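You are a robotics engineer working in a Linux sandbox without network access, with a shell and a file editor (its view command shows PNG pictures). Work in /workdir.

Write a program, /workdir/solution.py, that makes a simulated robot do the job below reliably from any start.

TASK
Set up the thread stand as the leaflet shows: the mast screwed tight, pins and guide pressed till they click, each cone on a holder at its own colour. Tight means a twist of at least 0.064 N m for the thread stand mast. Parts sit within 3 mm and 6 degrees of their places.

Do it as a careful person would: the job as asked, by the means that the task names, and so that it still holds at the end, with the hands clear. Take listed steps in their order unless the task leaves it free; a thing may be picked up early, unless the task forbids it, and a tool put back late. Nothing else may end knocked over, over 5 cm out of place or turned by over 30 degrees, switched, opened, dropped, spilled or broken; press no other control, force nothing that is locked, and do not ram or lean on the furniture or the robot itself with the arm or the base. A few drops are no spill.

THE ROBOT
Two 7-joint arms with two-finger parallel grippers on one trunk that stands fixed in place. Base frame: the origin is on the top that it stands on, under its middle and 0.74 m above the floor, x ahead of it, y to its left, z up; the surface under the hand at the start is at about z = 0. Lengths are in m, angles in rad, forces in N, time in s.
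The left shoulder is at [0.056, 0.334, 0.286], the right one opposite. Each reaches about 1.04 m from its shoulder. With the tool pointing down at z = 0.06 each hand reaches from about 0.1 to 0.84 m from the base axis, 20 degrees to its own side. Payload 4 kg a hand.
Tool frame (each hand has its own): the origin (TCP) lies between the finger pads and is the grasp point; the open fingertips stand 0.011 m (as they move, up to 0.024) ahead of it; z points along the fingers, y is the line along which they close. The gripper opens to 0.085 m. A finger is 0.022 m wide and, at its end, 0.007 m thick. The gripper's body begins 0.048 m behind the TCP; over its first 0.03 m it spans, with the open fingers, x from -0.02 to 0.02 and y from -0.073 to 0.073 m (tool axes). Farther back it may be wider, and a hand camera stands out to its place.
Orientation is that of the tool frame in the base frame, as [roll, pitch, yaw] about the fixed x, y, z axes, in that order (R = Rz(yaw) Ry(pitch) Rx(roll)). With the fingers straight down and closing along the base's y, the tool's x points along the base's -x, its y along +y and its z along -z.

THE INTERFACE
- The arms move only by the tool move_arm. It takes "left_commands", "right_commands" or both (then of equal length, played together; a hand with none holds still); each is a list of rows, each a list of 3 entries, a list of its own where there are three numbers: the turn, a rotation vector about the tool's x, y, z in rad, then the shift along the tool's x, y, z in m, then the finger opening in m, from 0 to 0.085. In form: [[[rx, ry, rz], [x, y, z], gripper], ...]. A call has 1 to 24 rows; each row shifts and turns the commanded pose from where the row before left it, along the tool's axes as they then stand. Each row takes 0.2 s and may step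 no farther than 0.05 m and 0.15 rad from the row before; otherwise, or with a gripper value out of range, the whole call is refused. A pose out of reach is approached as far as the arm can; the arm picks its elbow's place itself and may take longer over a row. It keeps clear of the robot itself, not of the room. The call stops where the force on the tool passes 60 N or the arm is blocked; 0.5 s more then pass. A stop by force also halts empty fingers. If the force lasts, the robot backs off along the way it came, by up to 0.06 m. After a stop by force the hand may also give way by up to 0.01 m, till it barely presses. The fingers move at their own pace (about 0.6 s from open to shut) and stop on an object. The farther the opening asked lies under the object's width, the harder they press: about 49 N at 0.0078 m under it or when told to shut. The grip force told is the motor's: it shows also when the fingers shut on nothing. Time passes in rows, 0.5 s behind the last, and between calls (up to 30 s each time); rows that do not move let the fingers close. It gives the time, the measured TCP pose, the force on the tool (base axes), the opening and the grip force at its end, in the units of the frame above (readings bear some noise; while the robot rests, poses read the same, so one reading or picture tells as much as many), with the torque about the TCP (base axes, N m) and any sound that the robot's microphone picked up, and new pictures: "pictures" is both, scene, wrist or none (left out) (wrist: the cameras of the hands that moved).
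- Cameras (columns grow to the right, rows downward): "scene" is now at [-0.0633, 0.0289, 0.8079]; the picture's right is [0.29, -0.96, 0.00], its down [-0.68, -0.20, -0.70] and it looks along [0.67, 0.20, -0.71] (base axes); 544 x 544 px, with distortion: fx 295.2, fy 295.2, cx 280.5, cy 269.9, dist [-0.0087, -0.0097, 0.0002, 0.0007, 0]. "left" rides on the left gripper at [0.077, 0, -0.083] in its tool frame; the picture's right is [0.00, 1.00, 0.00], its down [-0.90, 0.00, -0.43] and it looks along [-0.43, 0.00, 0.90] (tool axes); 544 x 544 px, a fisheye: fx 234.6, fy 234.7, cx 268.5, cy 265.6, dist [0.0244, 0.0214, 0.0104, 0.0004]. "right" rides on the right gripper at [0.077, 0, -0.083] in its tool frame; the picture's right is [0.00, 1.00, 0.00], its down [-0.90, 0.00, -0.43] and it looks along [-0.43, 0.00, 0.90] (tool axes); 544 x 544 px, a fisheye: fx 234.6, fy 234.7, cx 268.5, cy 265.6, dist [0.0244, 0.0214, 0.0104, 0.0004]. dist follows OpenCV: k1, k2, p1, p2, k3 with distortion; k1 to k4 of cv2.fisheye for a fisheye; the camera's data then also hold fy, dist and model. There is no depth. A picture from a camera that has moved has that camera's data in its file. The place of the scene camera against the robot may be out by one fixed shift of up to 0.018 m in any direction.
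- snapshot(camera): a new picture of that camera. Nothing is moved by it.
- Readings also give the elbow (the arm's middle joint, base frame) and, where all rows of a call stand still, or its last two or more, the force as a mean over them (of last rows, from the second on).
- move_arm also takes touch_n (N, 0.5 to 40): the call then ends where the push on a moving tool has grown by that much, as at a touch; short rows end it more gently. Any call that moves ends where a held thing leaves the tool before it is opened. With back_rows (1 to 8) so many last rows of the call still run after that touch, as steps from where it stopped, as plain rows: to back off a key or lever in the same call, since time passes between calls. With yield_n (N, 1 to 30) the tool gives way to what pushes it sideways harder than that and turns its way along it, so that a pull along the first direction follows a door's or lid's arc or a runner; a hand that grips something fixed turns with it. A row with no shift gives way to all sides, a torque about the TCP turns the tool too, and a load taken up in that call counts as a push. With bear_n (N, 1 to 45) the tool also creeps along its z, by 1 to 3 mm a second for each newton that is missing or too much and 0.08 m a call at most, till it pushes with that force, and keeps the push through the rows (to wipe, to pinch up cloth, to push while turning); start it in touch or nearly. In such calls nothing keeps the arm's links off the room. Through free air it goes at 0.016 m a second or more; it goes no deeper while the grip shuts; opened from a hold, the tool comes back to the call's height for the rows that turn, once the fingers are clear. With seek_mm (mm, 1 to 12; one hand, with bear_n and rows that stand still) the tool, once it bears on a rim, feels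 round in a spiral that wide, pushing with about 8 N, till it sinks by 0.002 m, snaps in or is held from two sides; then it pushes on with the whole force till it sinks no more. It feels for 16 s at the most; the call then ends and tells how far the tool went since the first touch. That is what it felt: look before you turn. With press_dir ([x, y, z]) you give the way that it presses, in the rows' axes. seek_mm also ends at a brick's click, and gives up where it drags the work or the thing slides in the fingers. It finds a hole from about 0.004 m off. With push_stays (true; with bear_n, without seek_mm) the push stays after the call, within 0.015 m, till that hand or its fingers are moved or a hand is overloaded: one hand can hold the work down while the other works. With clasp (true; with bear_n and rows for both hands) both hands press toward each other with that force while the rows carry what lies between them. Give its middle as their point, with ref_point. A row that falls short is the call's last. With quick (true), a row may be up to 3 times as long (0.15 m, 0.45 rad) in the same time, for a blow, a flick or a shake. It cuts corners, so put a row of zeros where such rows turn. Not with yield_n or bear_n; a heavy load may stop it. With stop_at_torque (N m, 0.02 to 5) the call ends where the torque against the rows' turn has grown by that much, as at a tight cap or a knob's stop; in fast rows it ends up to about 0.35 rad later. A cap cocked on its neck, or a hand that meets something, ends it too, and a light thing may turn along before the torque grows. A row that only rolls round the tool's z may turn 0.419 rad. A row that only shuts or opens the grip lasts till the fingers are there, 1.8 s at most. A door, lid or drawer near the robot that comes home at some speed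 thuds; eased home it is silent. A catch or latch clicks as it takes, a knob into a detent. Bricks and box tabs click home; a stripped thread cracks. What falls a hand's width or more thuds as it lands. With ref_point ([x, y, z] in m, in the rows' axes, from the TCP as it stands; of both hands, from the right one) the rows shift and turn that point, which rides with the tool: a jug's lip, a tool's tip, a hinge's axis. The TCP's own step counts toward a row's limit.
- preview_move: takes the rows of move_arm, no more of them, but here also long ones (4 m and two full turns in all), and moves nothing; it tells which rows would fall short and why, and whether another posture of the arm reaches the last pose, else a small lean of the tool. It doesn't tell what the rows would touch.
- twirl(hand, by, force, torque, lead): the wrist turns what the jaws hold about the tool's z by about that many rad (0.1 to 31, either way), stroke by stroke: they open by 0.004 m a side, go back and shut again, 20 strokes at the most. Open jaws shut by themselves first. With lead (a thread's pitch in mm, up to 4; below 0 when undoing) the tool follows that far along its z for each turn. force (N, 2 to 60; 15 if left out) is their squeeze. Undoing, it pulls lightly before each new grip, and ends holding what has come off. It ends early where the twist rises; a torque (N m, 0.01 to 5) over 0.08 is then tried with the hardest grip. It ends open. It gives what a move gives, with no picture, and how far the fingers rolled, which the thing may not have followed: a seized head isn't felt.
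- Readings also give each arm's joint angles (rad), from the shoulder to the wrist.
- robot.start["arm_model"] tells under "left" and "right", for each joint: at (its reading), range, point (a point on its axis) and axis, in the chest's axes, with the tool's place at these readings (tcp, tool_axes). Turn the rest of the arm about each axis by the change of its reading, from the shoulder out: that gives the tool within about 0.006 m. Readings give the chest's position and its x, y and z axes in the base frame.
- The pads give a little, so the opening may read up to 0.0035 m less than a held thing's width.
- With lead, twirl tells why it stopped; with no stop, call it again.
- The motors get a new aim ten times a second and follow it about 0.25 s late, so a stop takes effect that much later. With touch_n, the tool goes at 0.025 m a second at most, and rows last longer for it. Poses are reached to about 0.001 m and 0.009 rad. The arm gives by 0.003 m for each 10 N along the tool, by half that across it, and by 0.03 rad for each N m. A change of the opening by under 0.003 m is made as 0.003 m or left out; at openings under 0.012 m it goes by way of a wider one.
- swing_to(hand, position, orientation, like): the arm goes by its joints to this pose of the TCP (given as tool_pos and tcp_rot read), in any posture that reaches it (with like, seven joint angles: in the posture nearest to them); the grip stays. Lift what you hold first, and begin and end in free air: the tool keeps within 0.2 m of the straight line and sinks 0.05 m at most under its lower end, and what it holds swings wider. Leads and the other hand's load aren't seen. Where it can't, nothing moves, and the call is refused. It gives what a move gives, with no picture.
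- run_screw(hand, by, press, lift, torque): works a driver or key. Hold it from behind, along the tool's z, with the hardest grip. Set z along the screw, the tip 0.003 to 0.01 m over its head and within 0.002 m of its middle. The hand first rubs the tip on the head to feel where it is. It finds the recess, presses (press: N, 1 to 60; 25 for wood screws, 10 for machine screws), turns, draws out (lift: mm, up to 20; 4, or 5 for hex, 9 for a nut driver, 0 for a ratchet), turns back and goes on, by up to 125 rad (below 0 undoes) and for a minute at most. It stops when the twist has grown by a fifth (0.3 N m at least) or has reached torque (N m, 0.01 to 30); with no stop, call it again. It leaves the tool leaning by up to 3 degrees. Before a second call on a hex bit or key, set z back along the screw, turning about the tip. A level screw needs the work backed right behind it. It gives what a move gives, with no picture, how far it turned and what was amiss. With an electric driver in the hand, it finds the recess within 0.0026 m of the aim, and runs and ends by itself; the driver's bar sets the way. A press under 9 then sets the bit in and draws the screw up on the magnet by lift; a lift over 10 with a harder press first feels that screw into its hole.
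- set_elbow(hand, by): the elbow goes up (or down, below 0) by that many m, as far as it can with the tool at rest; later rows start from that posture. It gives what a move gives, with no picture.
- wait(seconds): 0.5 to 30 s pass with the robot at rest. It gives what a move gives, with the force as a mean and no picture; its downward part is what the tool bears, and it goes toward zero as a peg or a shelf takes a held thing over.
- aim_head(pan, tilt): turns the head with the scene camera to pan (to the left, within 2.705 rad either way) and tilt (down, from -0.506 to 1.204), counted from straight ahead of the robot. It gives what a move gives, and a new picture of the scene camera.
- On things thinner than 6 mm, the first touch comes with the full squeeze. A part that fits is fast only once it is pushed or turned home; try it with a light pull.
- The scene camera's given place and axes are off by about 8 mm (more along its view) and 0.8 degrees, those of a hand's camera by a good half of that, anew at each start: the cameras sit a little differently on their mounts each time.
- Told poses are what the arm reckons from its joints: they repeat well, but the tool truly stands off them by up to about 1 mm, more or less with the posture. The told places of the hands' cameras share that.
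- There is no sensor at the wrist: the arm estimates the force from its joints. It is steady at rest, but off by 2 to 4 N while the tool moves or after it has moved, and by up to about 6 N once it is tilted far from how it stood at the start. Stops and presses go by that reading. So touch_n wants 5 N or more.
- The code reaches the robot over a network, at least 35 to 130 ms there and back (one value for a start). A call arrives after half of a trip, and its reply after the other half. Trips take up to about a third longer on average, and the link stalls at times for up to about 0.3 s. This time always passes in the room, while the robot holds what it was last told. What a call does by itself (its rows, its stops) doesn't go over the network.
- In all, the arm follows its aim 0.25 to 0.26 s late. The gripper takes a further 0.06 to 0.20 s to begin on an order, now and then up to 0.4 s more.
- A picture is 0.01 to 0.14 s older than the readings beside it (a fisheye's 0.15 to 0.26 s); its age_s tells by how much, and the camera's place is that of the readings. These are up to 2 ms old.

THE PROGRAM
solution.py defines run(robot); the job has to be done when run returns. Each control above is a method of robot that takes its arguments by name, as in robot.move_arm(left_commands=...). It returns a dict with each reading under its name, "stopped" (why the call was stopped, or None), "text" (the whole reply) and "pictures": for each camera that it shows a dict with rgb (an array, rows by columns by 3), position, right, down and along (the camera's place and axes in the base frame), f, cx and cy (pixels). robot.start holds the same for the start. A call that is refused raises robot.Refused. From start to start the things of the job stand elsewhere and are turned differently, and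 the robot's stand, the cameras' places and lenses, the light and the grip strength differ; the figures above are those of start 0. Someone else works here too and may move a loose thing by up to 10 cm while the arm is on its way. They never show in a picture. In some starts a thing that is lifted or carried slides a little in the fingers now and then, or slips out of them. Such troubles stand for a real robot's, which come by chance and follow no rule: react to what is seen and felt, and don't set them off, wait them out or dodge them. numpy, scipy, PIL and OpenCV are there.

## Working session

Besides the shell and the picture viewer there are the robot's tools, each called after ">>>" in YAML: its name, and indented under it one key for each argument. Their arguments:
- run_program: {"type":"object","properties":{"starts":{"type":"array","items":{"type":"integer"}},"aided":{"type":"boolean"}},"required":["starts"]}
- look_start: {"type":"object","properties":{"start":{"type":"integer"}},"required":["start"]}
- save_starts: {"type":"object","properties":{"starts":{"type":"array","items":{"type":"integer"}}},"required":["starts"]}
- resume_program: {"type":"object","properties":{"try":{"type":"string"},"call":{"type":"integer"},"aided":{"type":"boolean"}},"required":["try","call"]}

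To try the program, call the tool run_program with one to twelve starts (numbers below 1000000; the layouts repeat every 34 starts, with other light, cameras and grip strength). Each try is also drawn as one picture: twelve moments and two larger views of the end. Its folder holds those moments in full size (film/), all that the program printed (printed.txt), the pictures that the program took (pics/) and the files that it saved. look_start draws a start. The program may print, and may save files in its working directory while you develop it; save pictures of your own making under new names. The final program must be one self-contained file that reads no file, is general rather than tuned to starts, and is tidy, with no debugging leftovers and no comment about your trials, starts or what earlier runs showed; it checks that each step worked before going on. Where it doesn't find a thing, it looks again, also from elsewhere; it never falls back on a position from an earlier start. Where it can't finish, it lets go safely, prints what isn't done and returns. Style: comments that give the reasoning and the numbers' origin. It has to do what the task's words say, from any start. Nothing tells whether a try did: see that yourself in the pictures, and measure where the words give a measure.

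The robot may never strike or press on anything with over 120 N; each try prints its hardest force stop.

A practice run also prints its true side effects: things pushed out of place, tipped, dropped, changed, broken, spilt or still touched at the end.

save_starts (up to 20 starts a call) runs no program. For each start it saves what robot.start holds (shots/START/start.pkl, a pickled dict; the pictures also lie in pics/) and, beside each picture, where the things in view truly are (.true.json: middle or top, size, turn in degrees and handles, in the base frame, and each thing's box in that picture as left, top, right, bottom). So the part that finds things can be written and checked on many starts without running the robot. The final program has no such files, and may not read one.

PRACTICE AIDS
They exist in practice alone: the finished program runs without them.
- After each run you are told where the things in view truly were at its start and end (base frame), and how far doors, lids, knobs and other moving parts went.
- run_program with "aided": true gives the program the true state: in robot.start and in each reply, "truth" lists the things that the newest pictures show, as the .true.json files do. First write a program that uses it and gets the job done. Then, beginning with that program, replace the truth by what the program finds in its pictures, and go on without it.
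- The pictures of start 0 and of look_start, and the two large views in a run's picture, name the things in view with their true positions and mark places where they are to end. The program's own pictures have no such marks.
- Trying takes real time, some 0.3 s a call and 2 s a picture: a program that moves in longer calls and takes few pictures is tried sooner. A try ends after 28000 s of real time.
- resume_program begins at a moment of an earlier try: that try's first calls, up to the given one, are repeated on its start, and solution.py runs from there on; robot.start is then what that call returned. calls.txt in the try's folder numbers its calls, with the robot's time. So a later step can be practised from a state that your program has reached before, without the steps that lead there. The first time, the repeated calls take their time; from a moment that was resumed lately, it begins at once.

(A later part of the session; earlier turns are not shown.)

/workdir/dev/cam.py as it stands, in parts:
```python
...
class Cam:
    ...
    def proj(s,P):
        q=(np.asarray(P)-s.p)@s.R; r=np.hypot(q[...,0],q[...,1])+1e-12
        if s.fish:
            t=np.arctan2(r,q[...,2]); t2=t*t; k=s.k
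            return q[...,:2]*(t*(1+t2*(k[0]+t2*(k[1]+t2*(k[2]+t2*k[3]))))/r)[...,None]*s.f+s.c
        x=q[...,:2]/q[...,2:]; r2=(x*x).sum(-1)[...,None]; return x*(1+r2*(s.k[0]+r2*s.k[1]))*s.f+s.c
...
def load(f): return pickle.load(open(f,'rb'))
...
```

```bash
cd /workdir; ls; ls dev dev/src runs; cat dev/src/10_base.py
```

```text
dev
pics
runs
shots
solution.py
start0
dev:
a.png
cal0.py
cam.py
e0L.npy
hv.py
kin.py
layouts.png
lib0.py
mont.py
mot.py
src

dev/src:
10_base.py
30_plan.py
collect1.py

runs:
002_start1
004_start0
005_start0
006_start0
007_start20
008_start20
009_start20
010_start20
011_start20
012_start20
013_start20
014_start20
015_start20
016_start10
016_start15
016_start2
016_start29
import itertools
from dataclasses import dataclass, replace
from functools import cached_property

import cv2
import numpy as np
from scipy.spatial.transform import Rotation

# ----------------------------------------------------------------------------------------------
# Small geometry
# ----------------------------------------------------------------------------------------------
UP = np.array([0.0, 0.0, 1.0])
rad = np.radians


def length(v):
    return np.linalg.norm(v, axis=-1)


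def unit(v):
    v = np.asarray(v, float)
    return v / np.maximum(length(v), 1e-12)[..., None]


def turn(vector):
    return Rotation.from_rotvec(vector).as_matrix()


def turn_vector(matrix):
    return Rotation.from_matrix(matrix).as_rotvec()


def about(axis, angle):
    return turn(np.multiply.outer(angle, axis))


def heading(angle):
    return np.stack([np.cos(angle), np.sin(angle), np.zeros_like(angle)], -1)


def angle_between(a, b):
    return np.arccos(np.clip((unit(a) * unit(b)).sum(-1), -1, 1))


def across(axis):
    """Two unit vectors at right angles to axis and to each other."""
    a = unit(np.cross([0, 1, 0] if abs(axis[1]) < 0.8 else [1, 0, 0], axis))
    return a, np.cross(axis, a)


def circle(axis, count):
    """Unit vectors evenly round axis."""
    a, b = across(axis)
    t = np.arange(count) * 2 * np.pi / count
    return np.outer(np.cos(t), a) + np.outer(np.sin(t), b)


def shortest_turn(a, b):
    """The least rotation that takes direction a to direction b."""
    return turn(unit(np.cross(a, b)) * angle_between(a, b))


def at_height(point, z):
    return np.array([point[0], point[1], z])


@dataclass(frozen=True)
class Pose:
    """A tool pose, or a batch of them: the place p and the axes R (in columns)."""
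    p: np.ndarray
    R: np.ndarray

    def __getitem__(self, i):
        return Pose(self.p[i], self.R[i])

    def __len__(self):
        return len(self.p)

    def shifted(self, by):
        return Pose(self.p + by, self.R)

    def local(self, points):
        return (points - self.p[..., None, :]) @ self.R

    def world(self, points):
        return points @ np.swapaxes(self.R, -1, -2) + self.p[..., None, :]


def batch(poses):
    return Pose(np.array([q.p for q in poses]), np.array([q.R for q in poses]))


def pointing_down(place, azimuth):
    """Fingers straight down, the hand's camera looking toward azimuth."""
    return Pose(np.asarray(place, float), about(UP, azimuth) @ np.diag([-1.0, 1.0, -1.0]))


class Trouble(Exception):
    """A step did not work out. Its caller looks again and has another go."""
```

```bash
cd /workdir; cat dev/src/30_plan.py; cat dev/src/collect1.py
```

```text
# ----------------------------------------------------------------------------------------------
# The hand's shape and the arm's reach
# ----------------------------------------------------------------------------------------------
UPPER_ARM, FOREARM, WRIST_TO_TCP = 0.4208, 0.3144, 0.3095   # from robot.start["arm_model"]
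MOST_REACH = 0.718   # shoulder to wrist; the arm is straight at 0.735
MOST_ROLL = 2.85     # the last joint ends at 3.05 rad
CORNERS = np.array(list(itertools.product((0, 1), repeat=3)))


def fingertip(opening):
    """How far the tips stand ahead of the TCP. They swing on 57 mm links: 24 mm shut, 11 mm open."""
    return 0.024 - 0.0572 * (1 - np.sqrt(1 - (opening / 0.1144 - 0.087) ** 2))


def hand_boxes(opening):
    """The hand as boxes (low corner, high corner) in tool axes, measured in side views of it."""
    tip, y, links = fingertip(opening), opening / 2, 0.062 + 0.13 * opening
    finger = [[(-0.011, y, tip - 0.038), (0.011, y + 0.009, tip)],
              [(-0.015, y, tip - 0.048), (0.015, y + 0.030, tip - 0.036)],
              [(-0.020, max(y - 0.008, 0), -0.05), (0.020, y + 0.042, tip - 0.046)]]
    other = [[(lo[0], -hi[1], lo[2]), (hi[0], -lo[1], hi[2])] for lo, hi in finger]
    return np.array(finger + other + [
        [(-0.020, -links, -0.100), (0.020, links, -0.048)],     # links and palm
        [(-0.037, -0.015, -0.330), (0.037, 0.015, -0.098)],     # the round wrist, as three boxes
        [(-0.028, -0.028, -0.330), (0.028, 0.028, -0.098)],
        [(-0.015, -0.037, -0.330), (0.015, 0.037, -0.098)],
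        [(-0.057, -0.017, -0.120), (-0.030, 0.017, -0.080)],    # box opposite the camera
        [(0.065, -0.014, -0.116), (0.100, 0.014, -0.080)],      # camera
        [(0.030, -0.008, -0.128), (0.070, 0.008, -0.100)],      # its bracket
        [(0.030, -0.045, -0.165), (0.078, 0.045, -0.140)],      # ledge on the wrist
        [(-0.055, -0.055, -0.360), (0.055, 0.055, -0.250)]])    # wrist joint


def hand_corners(opening):
    boxes = hand_boxes(opening)
    return np.concatenate([boxes[:, c, (0, 1, 2)] for c in CORNERS])


def posture(shoulder, pose):
    """Joint angles with the elbow straight up, all counted about the upright arm's z or y."""
    wrist = pose.p - WRIST_TO_TCP * pose.R[..., 2] - shoulder
    swing = np.arctan2(wrist[..., 1], wrist[..., 0])
    cos = (length(wrist) ** 2 - UPPER_ARM ** 2 - FOREARM ** 2) / (2 * UPPER_ARM * FOREARM)
    bend = np.arccos(np.clip(cos, -1, 1))
    lift = angle_between(wrist, UP) - np.arctan2(FOREARM * np.sin(bend), UPPER_ARM + FOREARM * np.cos(bend))
    forearm = about(UP, swing) @ about([0, 1, 0], lift + bend)
    m = np.swapaxes(forearm, -1, -2) @ pose.R * [-1, -1, 1]
    return np.stack([swing, lift, 0 * swing, bend, np.arctan2(m[..., 1, 2], m[..., 0, 2]),
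                     np.arccos(np.clip(m[..., 2, 2], -1, 1)), np.arctan2(m[..., 2, 1], -m[..., 2, 0])], -1)


def strain(shoulder, pose, slack=0.0):
    """0 for an easy pose, rising toward the ends of the arm's range, infinite beyond them."""
    wrist = pose.p - WRIST_TO_TCP * pose.R[..., 2] - shoulder
    q = np.abs(posture(shoulder, pose))
    # Each term is 0 where it begins to be awkward and 1 at the limit. The joints end at 2.53 (elbow),
    # 2.04 (wrist bend) and 3.05; a straight wrist, or one over the shoulder, is singular.
    terms = np.stack([(length(wrist) - 0.66) / (MOST_REACH - 0.66), (0.30 - length(wrist[..., :2])) / 0.12,
                      (q[..., 3] - 2.2) / 0.25, (q[..., 4] - 1.3) / 0.8, (q[..., 5] - 1.7) / 0.25,
                      (0.6 - q[..., 5]) / 0.35, (q[..., 6] - 2.5) / (MOST_ROLL - 2.5), (q[..., 0] - 1.9) / 0.5])
    return np.where(terms.max(0) > 1 + slack, np.inf, (np.maximum(terms, 0) ** 2).sum(0))


def leg(a, b, twist=0.0, step=0.04, least=1):
    """Poses from a (left out) to b on a straight line, turning by twist about the vertical on the way."""
    rest = turn_vector((about(UP, twist) @ a.R).T @ b.R)
    count = max(least, np.ceil(length(b.p - a.p) / step), np.ceil((abs(twist) + length(rest)) / (3.4 * step)))
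    s = np.arange(1, count + 1) / count
    return Pose(a.p + np.outer(s, b.p - a.p), about(UP, s * twist) @ a.R @ turn(np.outer(s, rest)))


def twist_between(a, b):
    """The part of the rotation from a to b that is about the vertical."""
    q = Rotation.from_matrix(b.R @ a.R.T).as_quat(canonical=True)
    return 2 * np.arctan2(q[2], q[3])


def rows_for(start, legs, opening):
    rows = []
    for poses in legs:
        for i in range(len(poses)):
            q = poses[i]
            rows.append([turn_vector(start.R.T @ q.R).tolist(), (start.R.T @ (q.p - start.p)).tolist(), opening])
            start = q
    return rows
import pickle
def run(robot):
    last=dict(robot.start)
    T=last['truth']; T=T['things'] if isinstance(T,dict) else T
    foot=np.array([t['centre'] for t in T if 'foot' in t['name']][0]); bd=[t for t in T if 'board' in t['name']][0]
    bc=np.array(bd['centre']); bu=heading(rad(bd['yaw']))
    pose=lambda h:Pose(np.array(last[h+'_tool_pos']),Rotation.from_euler('xyz',last[h+'_tcp_rot']).as_matrix())
    S={'left':np.array([.06,.33,.286]),'right':np.array([.06,-.33,.286])}
    sg={'left':np.array([-1,1,1,1,1,1,1]),'right':np.array([1,1,-1,1,-1,1,-1])}
    def go(h,b,g=.085):
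        a=pose(h); t0=twist_between(a,b); q0=last[h+'_joint angles'][6]*sg[h][6]; best=None
        for tw in (t0,t0-2*np.pi,t0+2*np.pi):
            L=leg(a,b,tw); q=np.unwrap(np.r_[q0,posture(S[h],L)[:,6]])
            if best is None or abs(q[-1])<best[0]: best=(abs(q[-1]),L)
        rows=rows_for(a,[best[1]],g)+[[[0,0,0],[0,0,0],g]]*2
        for i in range(0,len(rows),24):
            r=robot.move_arm(**{h+'_commands':rows[i:i+24]}); last.update(r)
            if r['stopped']: print('STOP',r['stopped'])
        print(h,np.round(b.p,2),'err',np.round(length(pose(h).p-b.p)*1000,1),'q',np.round(np.array(last[h+'_joint angles'])*sg[h],2),'mine',np.round(posture(S[h],b),2))
    def park(h):
        s=1 if h=='left' else -1
        return pointing_down(at_height(S[h]+.40*heading(s*rad(45)),.36),s*rad(45)+np.pi)
    for h in S:
        a=pose(h); go(h,Pose(at_height(a.p,.36),a.R))
    for h in S:
        b=park(h)
        try:
            r=robot.swing_to(hand=h,position=b.p.tolist(),orientation=Rotation.from_matrix(b.R).as_euler('xyz').tolist(),like=(posture(S[h],b)*sg[h]).tolist()); last.update(r); print('swung',r['stopped'],r['time_s'],np.round(np.array(last[h+'_joint angles'])*sg[h],2))
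        except robot.Refused as e: print('refused',e); go(h,b)
    pics=[]
    def snap(h,name):
        r=robot.snapshot(camera=h); p=dict(r['pictures'][h]); p.update(name=name,hand=h,tool=(pose(h).p,pose(h).R) if h!='scene' else None,opening=.085,truth=r['truth']); pics.append(p)
    robot.aim_head(pan=float(np.arctan2(bc[1],bc[0])),tilt=.95); snap('scene','scene')
    for h in S:
        d=foot-S[h]; az=np.arctan2(d[1],d[0])+np.pi
        for k,(z,a) in enumerate([(.33,-100),(.22,-100),(.13,-100),(.13,0),(.13,100),(.22,100)]):
            go(h,pointing_down(at_height(foot,z),az+rad(a)))
            if k: snap(h,f'cal{k}')
        for k,u in enumerate((.2,-.17)):
            c=bc+u*bu; d=c-S[h]
            if length(d[:2])>.69: continue
            az=np.arctan2(d[1],d[0])+np.pi
            for a in (70,-70):
                go(h,pointing_down(at_height(c,.21),az+rad(a))); snap(h,f'sur{k}')
        a=pose(h); go(h,Pose(at_height(a.p+(S[h]-a.p)*.2,.33),a.R)); go(h,park(h))
    pickle.dump(pics,open('pics.pkl','wb'))
```

```bash
cd /workdir; cat dev/cam.py dev/cal0.py dev/lib0.py dev/mont.py
```

```text
import numpy as np,cv2,pickle
from scipy.spatial.transform import Rotation as Rot
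def unit(v): v=np.asarray(v,float); return v/np.linalg.norm(v,axis=-1,keepdims=True)
class Cam:
    def __init__(s,pic,err=np.zeros(6)):
        s.pic=pic; s.rgb=pic['rgb']; R=np.c_[pic['right'],pic['down'],pic['along']]; u,_,v=np.linalg.svd(R); R=u@v
        s.p=pic['position']+R@err[:3]; s.R=R@Rot.from_rotvec(err[3:]).as_matrix()
        s.f=np.array([pic['f'],pic['fy']]); s.c=np.array([pic['cx'],pic['cy']]); s.k=np.array(pic['dist']); s.fish=pic['model']=='fisheye'
    def proj(s,P):
        q=(np.asarray(P)-s.p)@s.R; r=np.hypot(q[...,0],q[...,1])+1e-12
        if s.fish:
            t=np.arctan2(r,q[...,2]); t2=t*t; k=s.k
            return q[...,:2]*(t*(1+t2*(k[0]+t2*(k[1]+t2*(k[2]+t2*k[3]))))/r)[...,None]*s.f+s.c
        x=q[...,:2]/q[...,2:]; r2=(x*x).sum(-1)[...,None]; return x*(1+r2*(s.k[0]+r2*s.k[1]))*s.f+s.c
    def ray(s,uv):
        x=(np.asarray(uv,float)-s.c)/s.f; d=np.linalg.norm(x,axis=-1)+1e-12; t=d.copy(); k=s.k
        if s.fish:
            for _ in range(12):
                t2=t*t; t=t-(t*(1+t2*(k[0]+t2*(k[1]+t2*(k[2]+t2*k[3]))))-d)/(1+t2*(3*k[0]+t2*(5*k[1]+t2*(7*k[2]+t2*9*k[3]))))
        else:
            for _ in range(8): t=d/(1+t*t*(k[0]+t*t*k[1]))
            t=np.arctan(t)
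        return np.concatenate([x*(np.sin(t)/d)[...,None],np.cos(t)[...,None]],-1)@s.R.T
    def onz(s,uv,z):
        r=s.ray(uv); return s.p+r*((z-s.p[2])/r[...,2])[...,None]
    def warp(s,P): 
        uv=s.proj(P).astype(np.float32); return cv2.remap(s.rgb,uv[...,0],uv[...,1],cv2.INTER_CUBIC)
def load(f): return pickle.load(open(f,'rb'))
def sideview(c,xy,z0,z1,w,ppm=8000):
    "rectify on the vertical plane through xy facing the camera, with mm grid ticks"
    d=unit(np.r_[np.array(xy)-c.p[:2],0]); t=np.array([d[1],-d[0],0])
    u=np.arange(-w,w,1/ppm); z=np.arange(z1,z0,-1/ppm)
    P=np.r_[xy,0]+u[None,:,None]*t+z[:,None,None]*np.array([0,0,1.])
    im=c.warp(P).copy()
    for zz in np.arange(np.ceil(z0*200)/200,z1,.005):
        y=int((z1-zz)*ppm); cv2.line(im,(0,y),(8,y),(255,0,255)); cv2.putText(im,'%d'%round(zz*1000),(10,y+4),0,.35,(255,0,255))
    for uu in np.arange(-np.floor(w*200)/200,w,.005):
        x=int((uu+w)*ppm); cv2.line(im,(x,0),(x,12 if abs(uu)<1e-6 else 6),(255,0,255))
    return im
def hcat(ims):
    H=max(i.shape[0] for i in ims); return np.hstack([np.pad(i,((0,H-i.shape[0]),(0,4),(0,0))) for i in ims])
from cam import *
from scipy.optimize import least_squares
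from scipy.ndimage import map_coordinates
D='../runs/006_start0/'
pics=[load(D+n+'.pkl') for n in ('foot_top','foot_top2','foot_side','holder_side','cone_top','holder_top')]
# ring outer/inner edges, boss top outer, hole
def model(x):
    cx,cy,a,Rr,ro,ri,zt,rb,zb,rh=x
    out=[]
    for k,col in enumerate('byr'):
        an=a+[0,-1,1][k]*2*np.pi/3
        c=np.array([cx+Rr*np.cos(an),cy+Rr*np.sin(an)])
        out+= [(c,ro,zt,col,1),(c,ri,zt,col,-1),(c,rb,zb,col,2),(c,rh,zb,col,-2)]
    return out
def score(rgb,col):
    r,g,b=[rgb[...,i].astype(float) for i in range(3)]
    return {'b':b-r,'y':(r+g)/2-b,'r':r-g}[col]
c=Cam(pics[0]);
for uv in [(256,54),(359,202),(189,219),(268,157)]: print(c.onz(uv,.031))
x=np.array([.469,.041,np.radians(186),.052,.028,.0235,.021,.012,.031,.0045]); e=np.zeros(6)
th=np.linspace(0,2*np.pi,60,endpoint=False); U=np.c_[np.cos(th),np.sin(th)]
for it,w in enumerate([14,10,6,3,2,2,2]):
    obs=[]
    for i,p in enumerate(pics):
        cam=Cam(p,e)
        for j,(cc,r,z,col,sg) in enumerate(model(x)):
            if abs(sg)==2 and it<3: continue
            P=np.c_[cc+r*U,np.full(60,z)]; uv=cam.proj(P); n=cam.proj(P+np.c_[U*1e-4,np.zeros(60)])-uv; t=cam.proj(P+np.c_[-U[:,1]*1e-4,U[:,0]*1e-4,np.zeros(60)])-uv; t=unit(t); n=unit(n-t*(n*t).sum(1)[:,None])
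            s=np.arange(-w-1,w+1.01,.25); Q=uv[:,None]+n[:,None]*s[None,:,None]
            v=map_coordinates(score(p['rgb'],col),[Q[...,1],Q[...,0]],order=3); g=-np.sign(sg)*(v[:,8:]-v[:,:-8]); k=g.argmax(1); ok=(g.max(1)>25)&(k>0)&(k<g.shape[1]-1)
            if sg==2: ok&=((cam.p[:2]-cc)@U.T<r)
            if sg==-2: ok&=((cam.p[:2]-cc)@U.T>0)
            obs.append((i,j,ok,uv+n*s[4:-4][k][:,None],n))
    def res(v):
        cams=[Cam(p,v[10:]) for p in pics]; M=model(v[:10]); out=[]
        for i,j,ok,q,n in obs:
            cc,r,z,_,_=M[j]; out.append(((cams[i].proj(np.c_[cc+r*U,np.full(60,z)])-q)*n).sum(1)[ok])
        return np.concatenate(out+[v[10:13]/.01,v[13:]/.02,(v[7:10]-[.012,.031,.0045])/.01])
    r=least_squares(res,np.r_[x,e],loss='soft_l1',f_scale=.3,x_scale='jac'); x,e=r.x[:10],r.x[10:]
    print(np.round(x,5),np.round(e,5),np.median(abs(r.fun)),len(r.fun))
np.save('e0L.npy',e)
L=lambda n:Cam(load(D+n+'.pkl'),e); Rr=lambda n:Cam(load(D+n+'.pkl'))
cv2.imwrite('a.png',hcat([sideview(L('foot_side'),x[:2],0,.05,.025),sideview(L('pin_side'),(.653,.084),0,.1,.018),sideview(L('holder_side'),(.523,.225),0,.055,.03),sideview(L('cone_side'),(.32,.188),0,.1,.03),sideview(Rr('guide_side'),(.687,-.086),0,.04,.02),sideview(Rr('mast_side'),(.77,-.032),0,.05,.018),sideview(Rr('mast_side'),(.77,-.032),.1,.18,.018)])[:,:,::-1])
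import json,pickle,glob,numpy as np
def truth(s):
    out=[]
    for c in ['scene','left','right']:
        for t in json.load(open(f'/workdir/shots/{s}/pics/000_{c}.true.json'))['things']:
            if not any(o['name']==t['name'] and o['centre']==t['centre'] for o in out): out.append(t)
    return out
def start(s): return pickle.load(open(f'/workdir/shots/{s}/start.pkl','rb'))
import sys,cv2,numpy as np,os
# usage: mont.py out cols scale x0 y0 x1 y1 files...
out,cols,sc=sys.argv[1],int(sys.argv[2]),float(sys.argv[3]);x0,y0,x1,y1=map(int,sys.argv[4:8])
ims=[]
for f in sys.argv[8:]:
    im=cv2.resize(cv2.imread(f)[y0:y1,x0:x1],None,fx=sc,fy=sc,interpolation=cv2.INTER_CUBIC if sc>1 else cv2.INTER_AREA); cv2.putText(im,os.path.basename(f)[:-4],(3,14),0,.5,(255,0,255),1); ims.append(im)
while len(ims)%cols: ims.append(ims[0]*0)
cv2.imwrite(out,np.vstack([np.hstack(ims[i:i+cols]) for i in range(0,len(ims),cols)]))
```

```bash
cd /workdir/dev; cat > v16.py <<'E'
import sys
from cam import *
s=sys.argv[1]
P=load(f'../runs/016_start{s}/pics.pkl')
print([(p['hand'],p['name']) for p in P])
ims=[]
for p in P:
    if p['name'] in ('cal2','cal4','cal5'): continue
    im=p['rgb'][:,:,::-1].copy(); cv2.putText(im,p['hand']+p['name'],(3,14),0,.5,(255,0,255),1); ims.append(im)
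while len(ims)%4: ims.append(ims[0]*0)
im=np.vstack([np.hstack(ims[i:i+4]) for i in range(0,len(ims),4)])
cv2.imwrite('a.png',im)
print({k:v for k,v in P[1].items() if k not in('rgb',)})
E
python v16.py 2
```

```text
[('scene', 'scene'), ('left', 'cal1'), ('left', 'cal2'), ('left', 'cal3'), ('left', 'cal4'), ('left', 'cal5'), ('left', 'sur0'), ('left', 'sur0'), ('right', 'cal1'), ('right', 'cal2'), ('right', 'cal3'), ('right', 'cal4'), ('right', 'cal5'), ('right', 'sur0'), ('right', 'sur0'), ('right', 'sur1'), ('right', 'sur1')]
{'position': array([ 0.431 , -0.0588,  0.3022]), 'right': array([-0.6646,  0.7472,  0.0029]), 'down': array([0.6764, 0.5999, 0.4273]), 'along': array([ 0.3175,  0.2859, -0.9041]), 'f': 234.6, 'cx': 268.5, 'cy': 265.6, 'fy': 234.7, 'dist': array([0.0244, 0.0214, 0.0104, 0.0004]), 'model': 'fisheye', 'age_s': 0.203, 'name': 'cal1', 'hand': 'left', 'tool': (array([ 0.4874, -0.0071,  0.2198]), array([[-7.46771654e-01, -6.65058788e-01, -5.37645794e-03],
       [-6.65068491e-01,  7.46782366e-01,  2.26365703e-05],
       [ 3.99998933e-03,  3.59261712e-03, -9.99985546e-01]])), 'opening': 0.085, 'truth': [{'name': 'thread stand foot', 'centre': [0.488, -0.007, 0.023], 'size': [0.176, 0.176, 0.028], 'yaw': 135.0, 'tilt': 0, 'foot_top_z': [0.009, 0.037]}, {'name': 'cone holder', 'centre': [0.503, 0.157, 0.027], 'size': [0.048, 0.048, 0.036], 'yaw': 135.0, 'tilt': 0, 'foot_top_z': [0.009, 0.045]}, {'name': 'red thread cone', 'centre': [0.392, 0.086, 0.048], 'size': [0.048, 0.048, 0.078], 'yaw': -161.0, 'tilt': 0, 'foot_top_z': [0.009, 0.087]}, {'name': 'cone holder', 'centre': [0.448, 0.213, 0.027], 'size': [0.048, 0.048, 0.036], 'yaw': 135.0, 'tilt': 0, 'foot_top_z': [0.009, 0.045]}, {'name': 'yellow thread cone', 'centre': [0.258, 0.278, 0.02], 'size': [0.048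, 0.048, 0.078], 'yaw': 46.0, 'tilt': 95, 'foot_top_z': [-0.013, 0.052]}, {'name': 'cone holder', 'centre': [0.377, 0.305, 0.027], 'size': [0.048, 0.048, 0.036], 'yaw': 150.0, 'tilt': 0, 'foot_top_z': [0.009, 0.045]}, {'name': 'blue thread cone', 'centre': [0.318, 0.12, 0.048], 'size': [0.048, 0.048, 0.078], 'yaw': 135.0, 'tilt': 0, 'foot_top_z': [0.009, 0.087]}, {'name': 'thread stand mast', 'centre': [0.767, -0.103, 0.089], 'size': [0.024, 0.024, 0.16], 'yaw': 135.0, 'tilt': 0, 'foot_top_z': [0.009, 0.169]}, {'name': 'spool pin', 'centre': [0.651, 0.014, 0.052], 'size': [0.008, 0.008, 0.085], 'yaw': 135.0, 'tilt': 0, 'foot_top_z': [0.009, 0.094]}, {'name': 'spool pin', 'centre': [0.688, -0.023, 0.052], 'size': [0.008, 0.008, 0.085], 'yaw': 135.0, 'tilt': 0, 'foot_top_z': [0.009, 0.094]}, {'name': 'spool pin', 'centre': [0.725, -0.061, 0.052], 'size': [0.008, 0.008, 0.085], 'yaw': 135.0, 'tilt': 0, 'foot_top_z': [0.009, 0.094]}, {'name': 'thread guide', 'centre': [0.619, -0.131, 0.018], 'size': [0.109, 0.109, 0.019], 'yaw': -121.0, 'tilt': 0, 'foot_top_z': [0.008, 0.027]}, {'name': 'thread stand project board', 'centre': [0.488, -0.007, 0.013], 'size': [0.6, 0.33, 0.025], 'yaw': 135.0, 'tilt': 0, 'foot_top_z': [0.0, 0.025]}, {'name': 'thread stand leaflet', 'centre': [0.279, -0.201, 0.133], 'size': [0.42, 0.193, 0.265], 'yaw': 133.0, 'tilt': 0, 'foot_top_z': [0.0, 0.265]}]}
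```

View /workdir/dev/a.png

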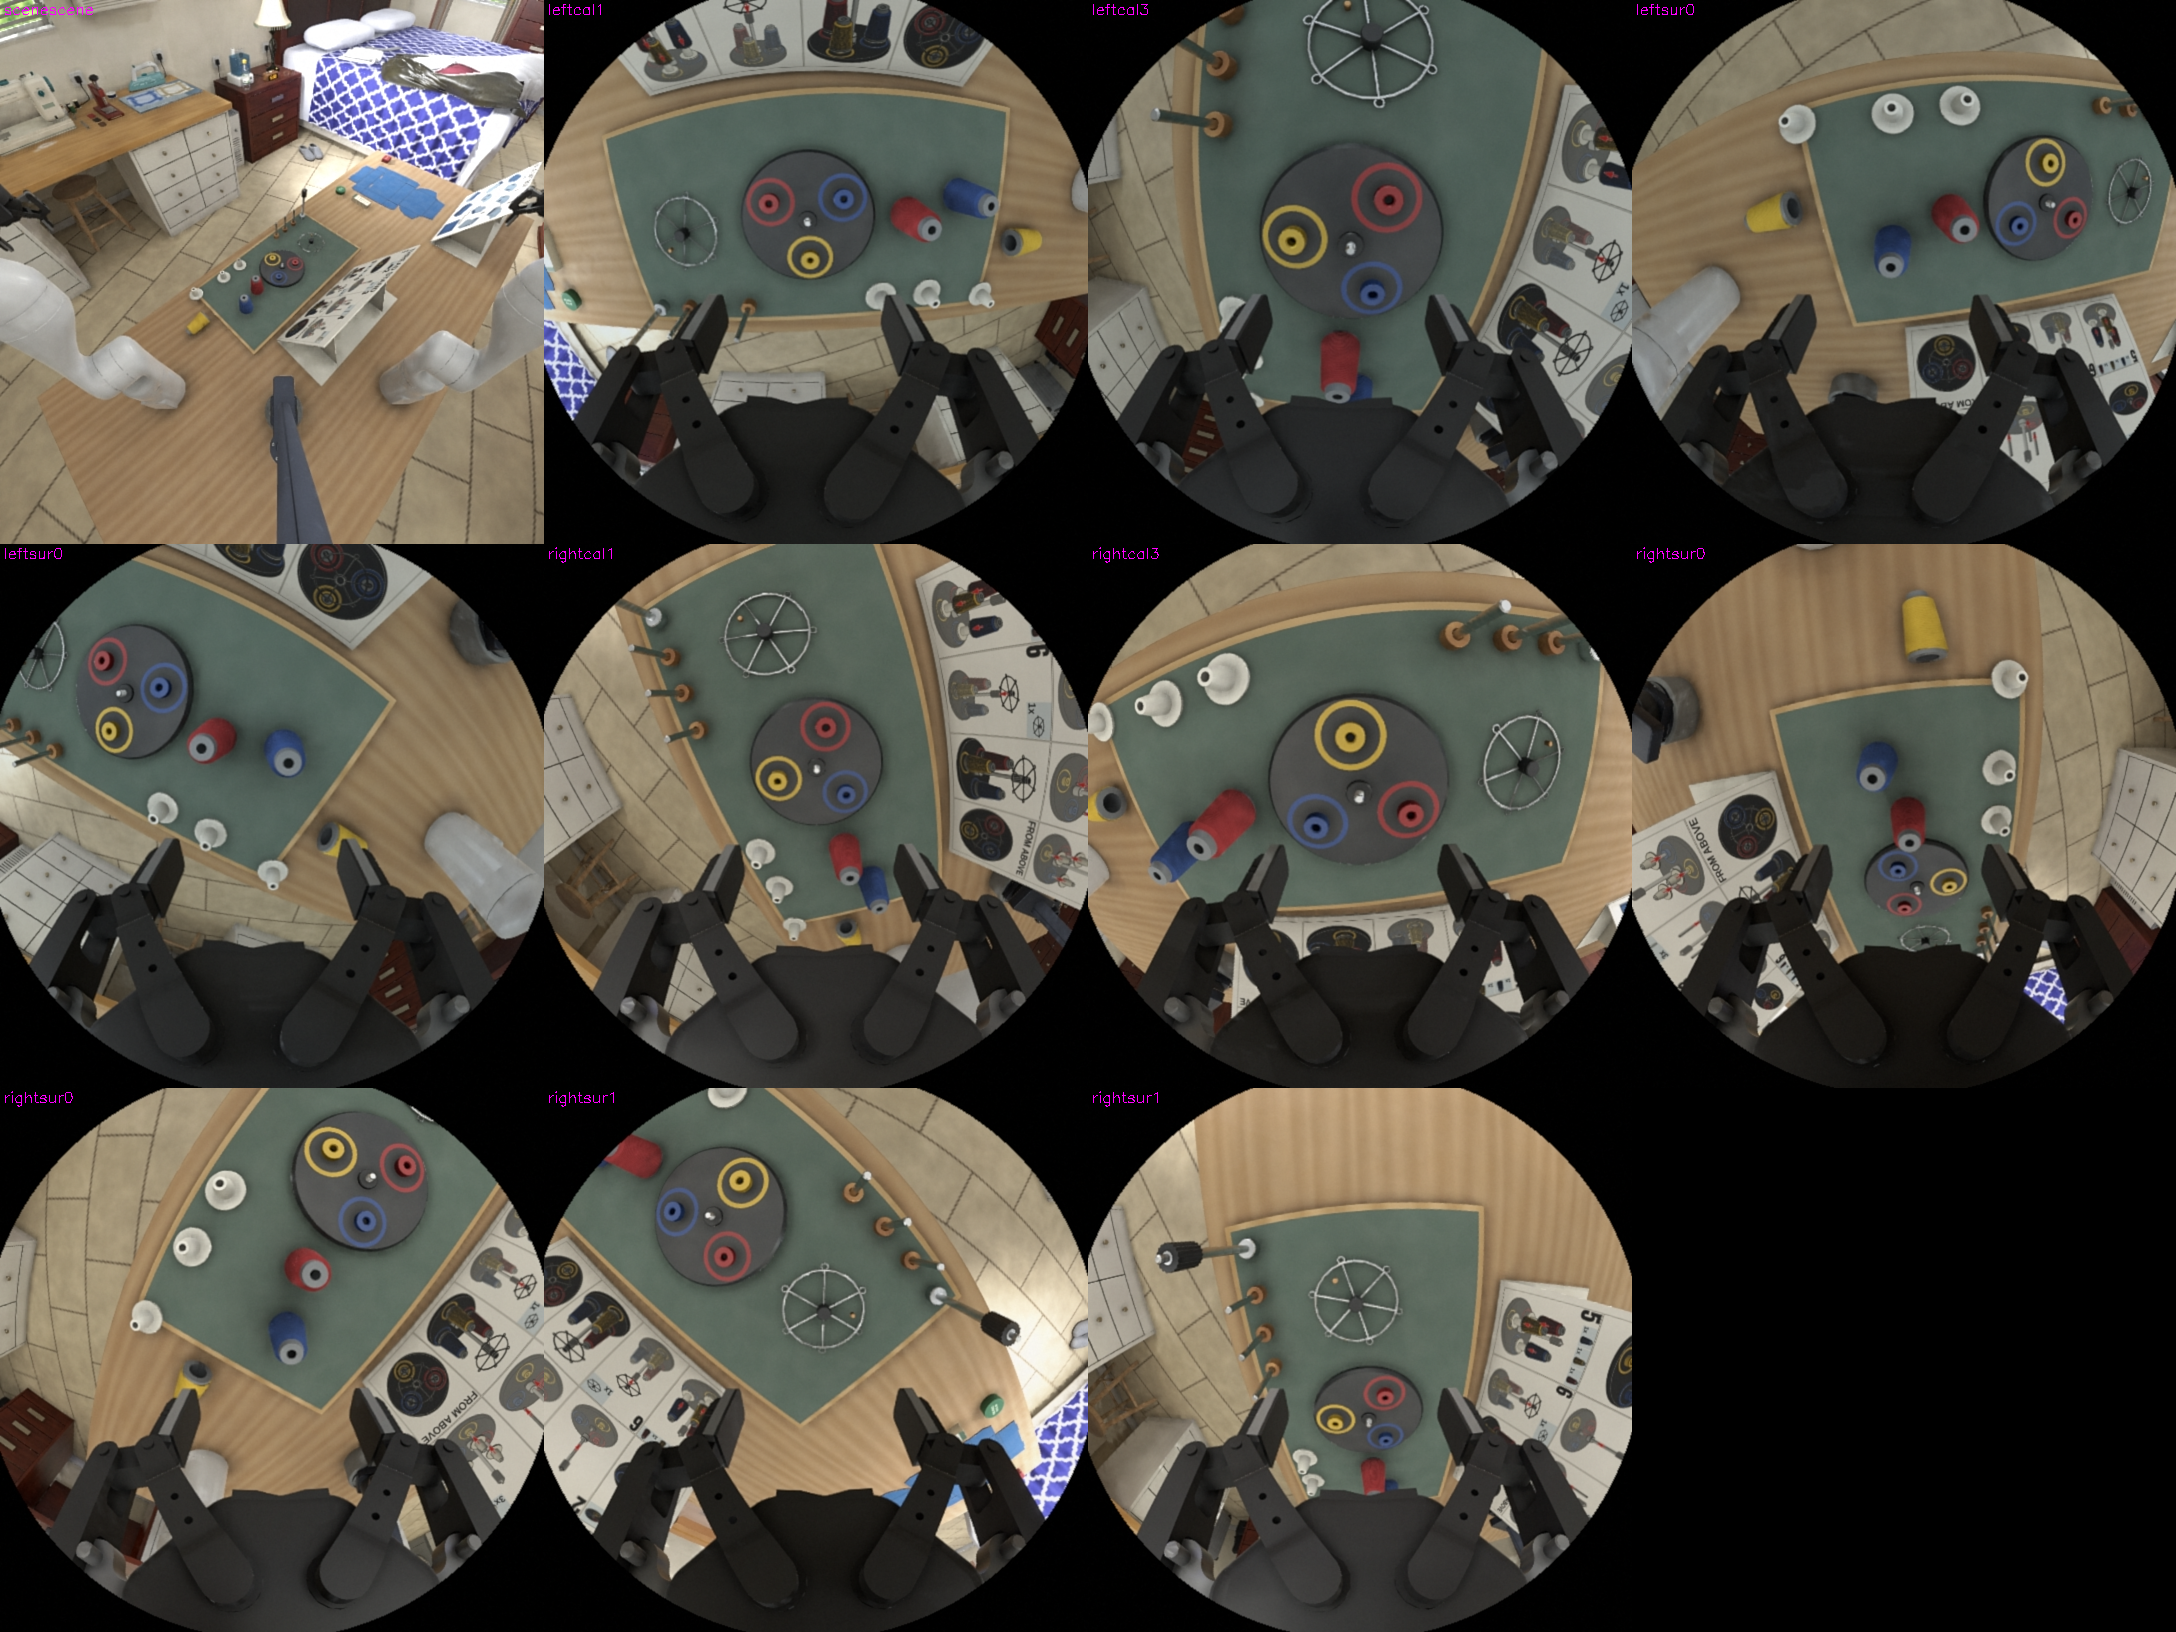

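```bash
cd /workdir/dev; cat > col.py <<'E'
from cam import *
from lib0 import *
np.set_printoptions(precision=2,suppress=True,linewidth=200)
def hd(a): return np.array([np.cos(a),np.sin(a),0])
def med(c,P):
    uv=c.proj(P); ok=(np.linalg.norm(uv-c.c,axis=1)<250)&((uv[:,1]<290)|(not c.fish))
    if ok.sum()<len(P)*.5: return np.zeros(3)
    uv=uv[ok].round().astype(int); return np.median(c.rgb[uv[:,1],uv[:,0]],0)
for s in (2,29,15,10):
    for p in load(f'../runs/016_start{s}/pics.pkl'):
        if p['name'] not in('cal1','cal3','cal4','scene'): continue
        c=Cam(p); T=p['truth']; T=T['things'] if isinstance(T,dict) else T
        f=[t for t in T if 'foot' in t['name']][0]; fc=np.r_[f['centre'][:2],.021]
        a=np.radians(f['yaw']+30)
        g=med(c,np.array([fc+r*hd(a+np.radians(60+120*k+d)) for k in range(3) for d in(-8,0,8) for r in(.05,.06,.07)]))
        b=med(c,np.array([fc+.11*hd(t) for t in np.arange(0,6.28,.2)]))
        print(s,p['hand'],p['name'],g,b)
E
python col.py
```

```text
2 scene scene [75. 76. 76.] [ 87.  100.   90.5]
2 left cal1 [67. 70. 71.] [82. 97. 90.]
2 left cal3 [62. 65. 65.] [76. 91. 84.]
2 left cal4 [64.5 68.  68.5] [76.  90.5 83.5]
2 right cal1 [73. 73. 71.] [83. 95. 85.]
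2 right cal3 [74.5 74.5 72.5] [87. 98. 87.]
2 right cal4 [75.5 75.  73. ] [ 90. 100.  89.]
29 scene scene [67. 65. 62.] [88.  95.5 82.5]
29 left cal1 [79. 82. 79.] [ 98. 114. 102.]
29 left cal3 [75. 77. 74.] [ 96.  111.   99.5]
29 left cal4 [74.  76.  74.5] [ 96. 109.  96.]
29 right cal1 [87. 80. 76.] [106. 112.  96.]
29 right cal3 [89.  83.  76.5] [113.5 119.  101.5]
29 right cal4 [98.5 89.  84. ] [118. 125. 108.]
15 scene scene [85. 88. 88.] [ 97. 112. 102.]
15 left cal1 [113. 118. 123.] [122. 142. 135.]
15 left cal3 [115.5 116.5 121.5] [137. 159. 152.]
15 left cal4 [ 99.  102.  105.5] [129.5 151.  144. ]
15 right cal1 [88. 87. 88.] [ 98. 111. 103.]
15 right cal3 [78. 78. 78.] [ 94.5 107.   98. ]
15 right cal4 [78. 77. 79.] [ 96. 110. 100.]
10 scene scene [102.  93.  89.] [ 99.5 102.5  88. ]
10 left cal1 [87. 85. 84.] [102. 114. 104.]
10 left cal3 [86.5 86.  84. ] [111.5 125.  115. ]
10 left cal4 [82.  80.5 82.5] [106. 118. 107.]
10 right cal1 [73. 70. 68.] [87. 96. 87.]
10 right cal3 [76.  74.5 72.5] [ 94. 105.  95.]
10 right cal4 [72. 71. 70.] [ 97. 109.  98.]
```

```bash
cd /workdir/dev; ls ../runs/006_start0/*.pkl ../runs/012_start20/*.pkl ../runs/013_start20/*.pkl ../runs/014_start20/*.pkl ../runs/007_start20/*.pkl | xargs -n1 basename | tr '\n' ' '; python cal0.py | tail -2
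```

```text
cone_side.pkl cone_top.pkl foot_side.pkl foot_top.pkl foot_top2.pkl guide_side.pkl guide_top.pkl holder_side.pkl holder_tilt.pkl holder_top.pkl mast_side.pkl mast_top.pkl other.pkl pin_side.pkl pin_top.pkl hand_x.pkl hand_y.pkl hand_y2.pkl mast_on.pkl mast_over.pkl mast_up.pkl rp0.pkl rp1.pkl hand0.pkl hand1.pkl hand2.pkl hand3.pkl pin0.pkl pin1.pkl pin2.pkl pin3.pkl rp0.pkl rp1.pkl rp2.pkl rp3.pkl cone0.pkl cone1.pkl cone2.pkl cone3.pkl guide0.pkl guide1.pkl guide2.pkl guide3.pkl hold0.pkl hold1.pkl hold2.pkl hold3.pkl cone1.pkl cone2.pkl cone3.pkl guide2.pkl guide3.pkl [0.46885 0.04118 3.24771 0.05196 0.03057 0.02526 0.01752 0.01209 0.02793
 0.00413] [ 0.00075 -0.00369  0.01141 -0.00986  0.00152  0.0001 ] 0.36779731568103985 2316
```

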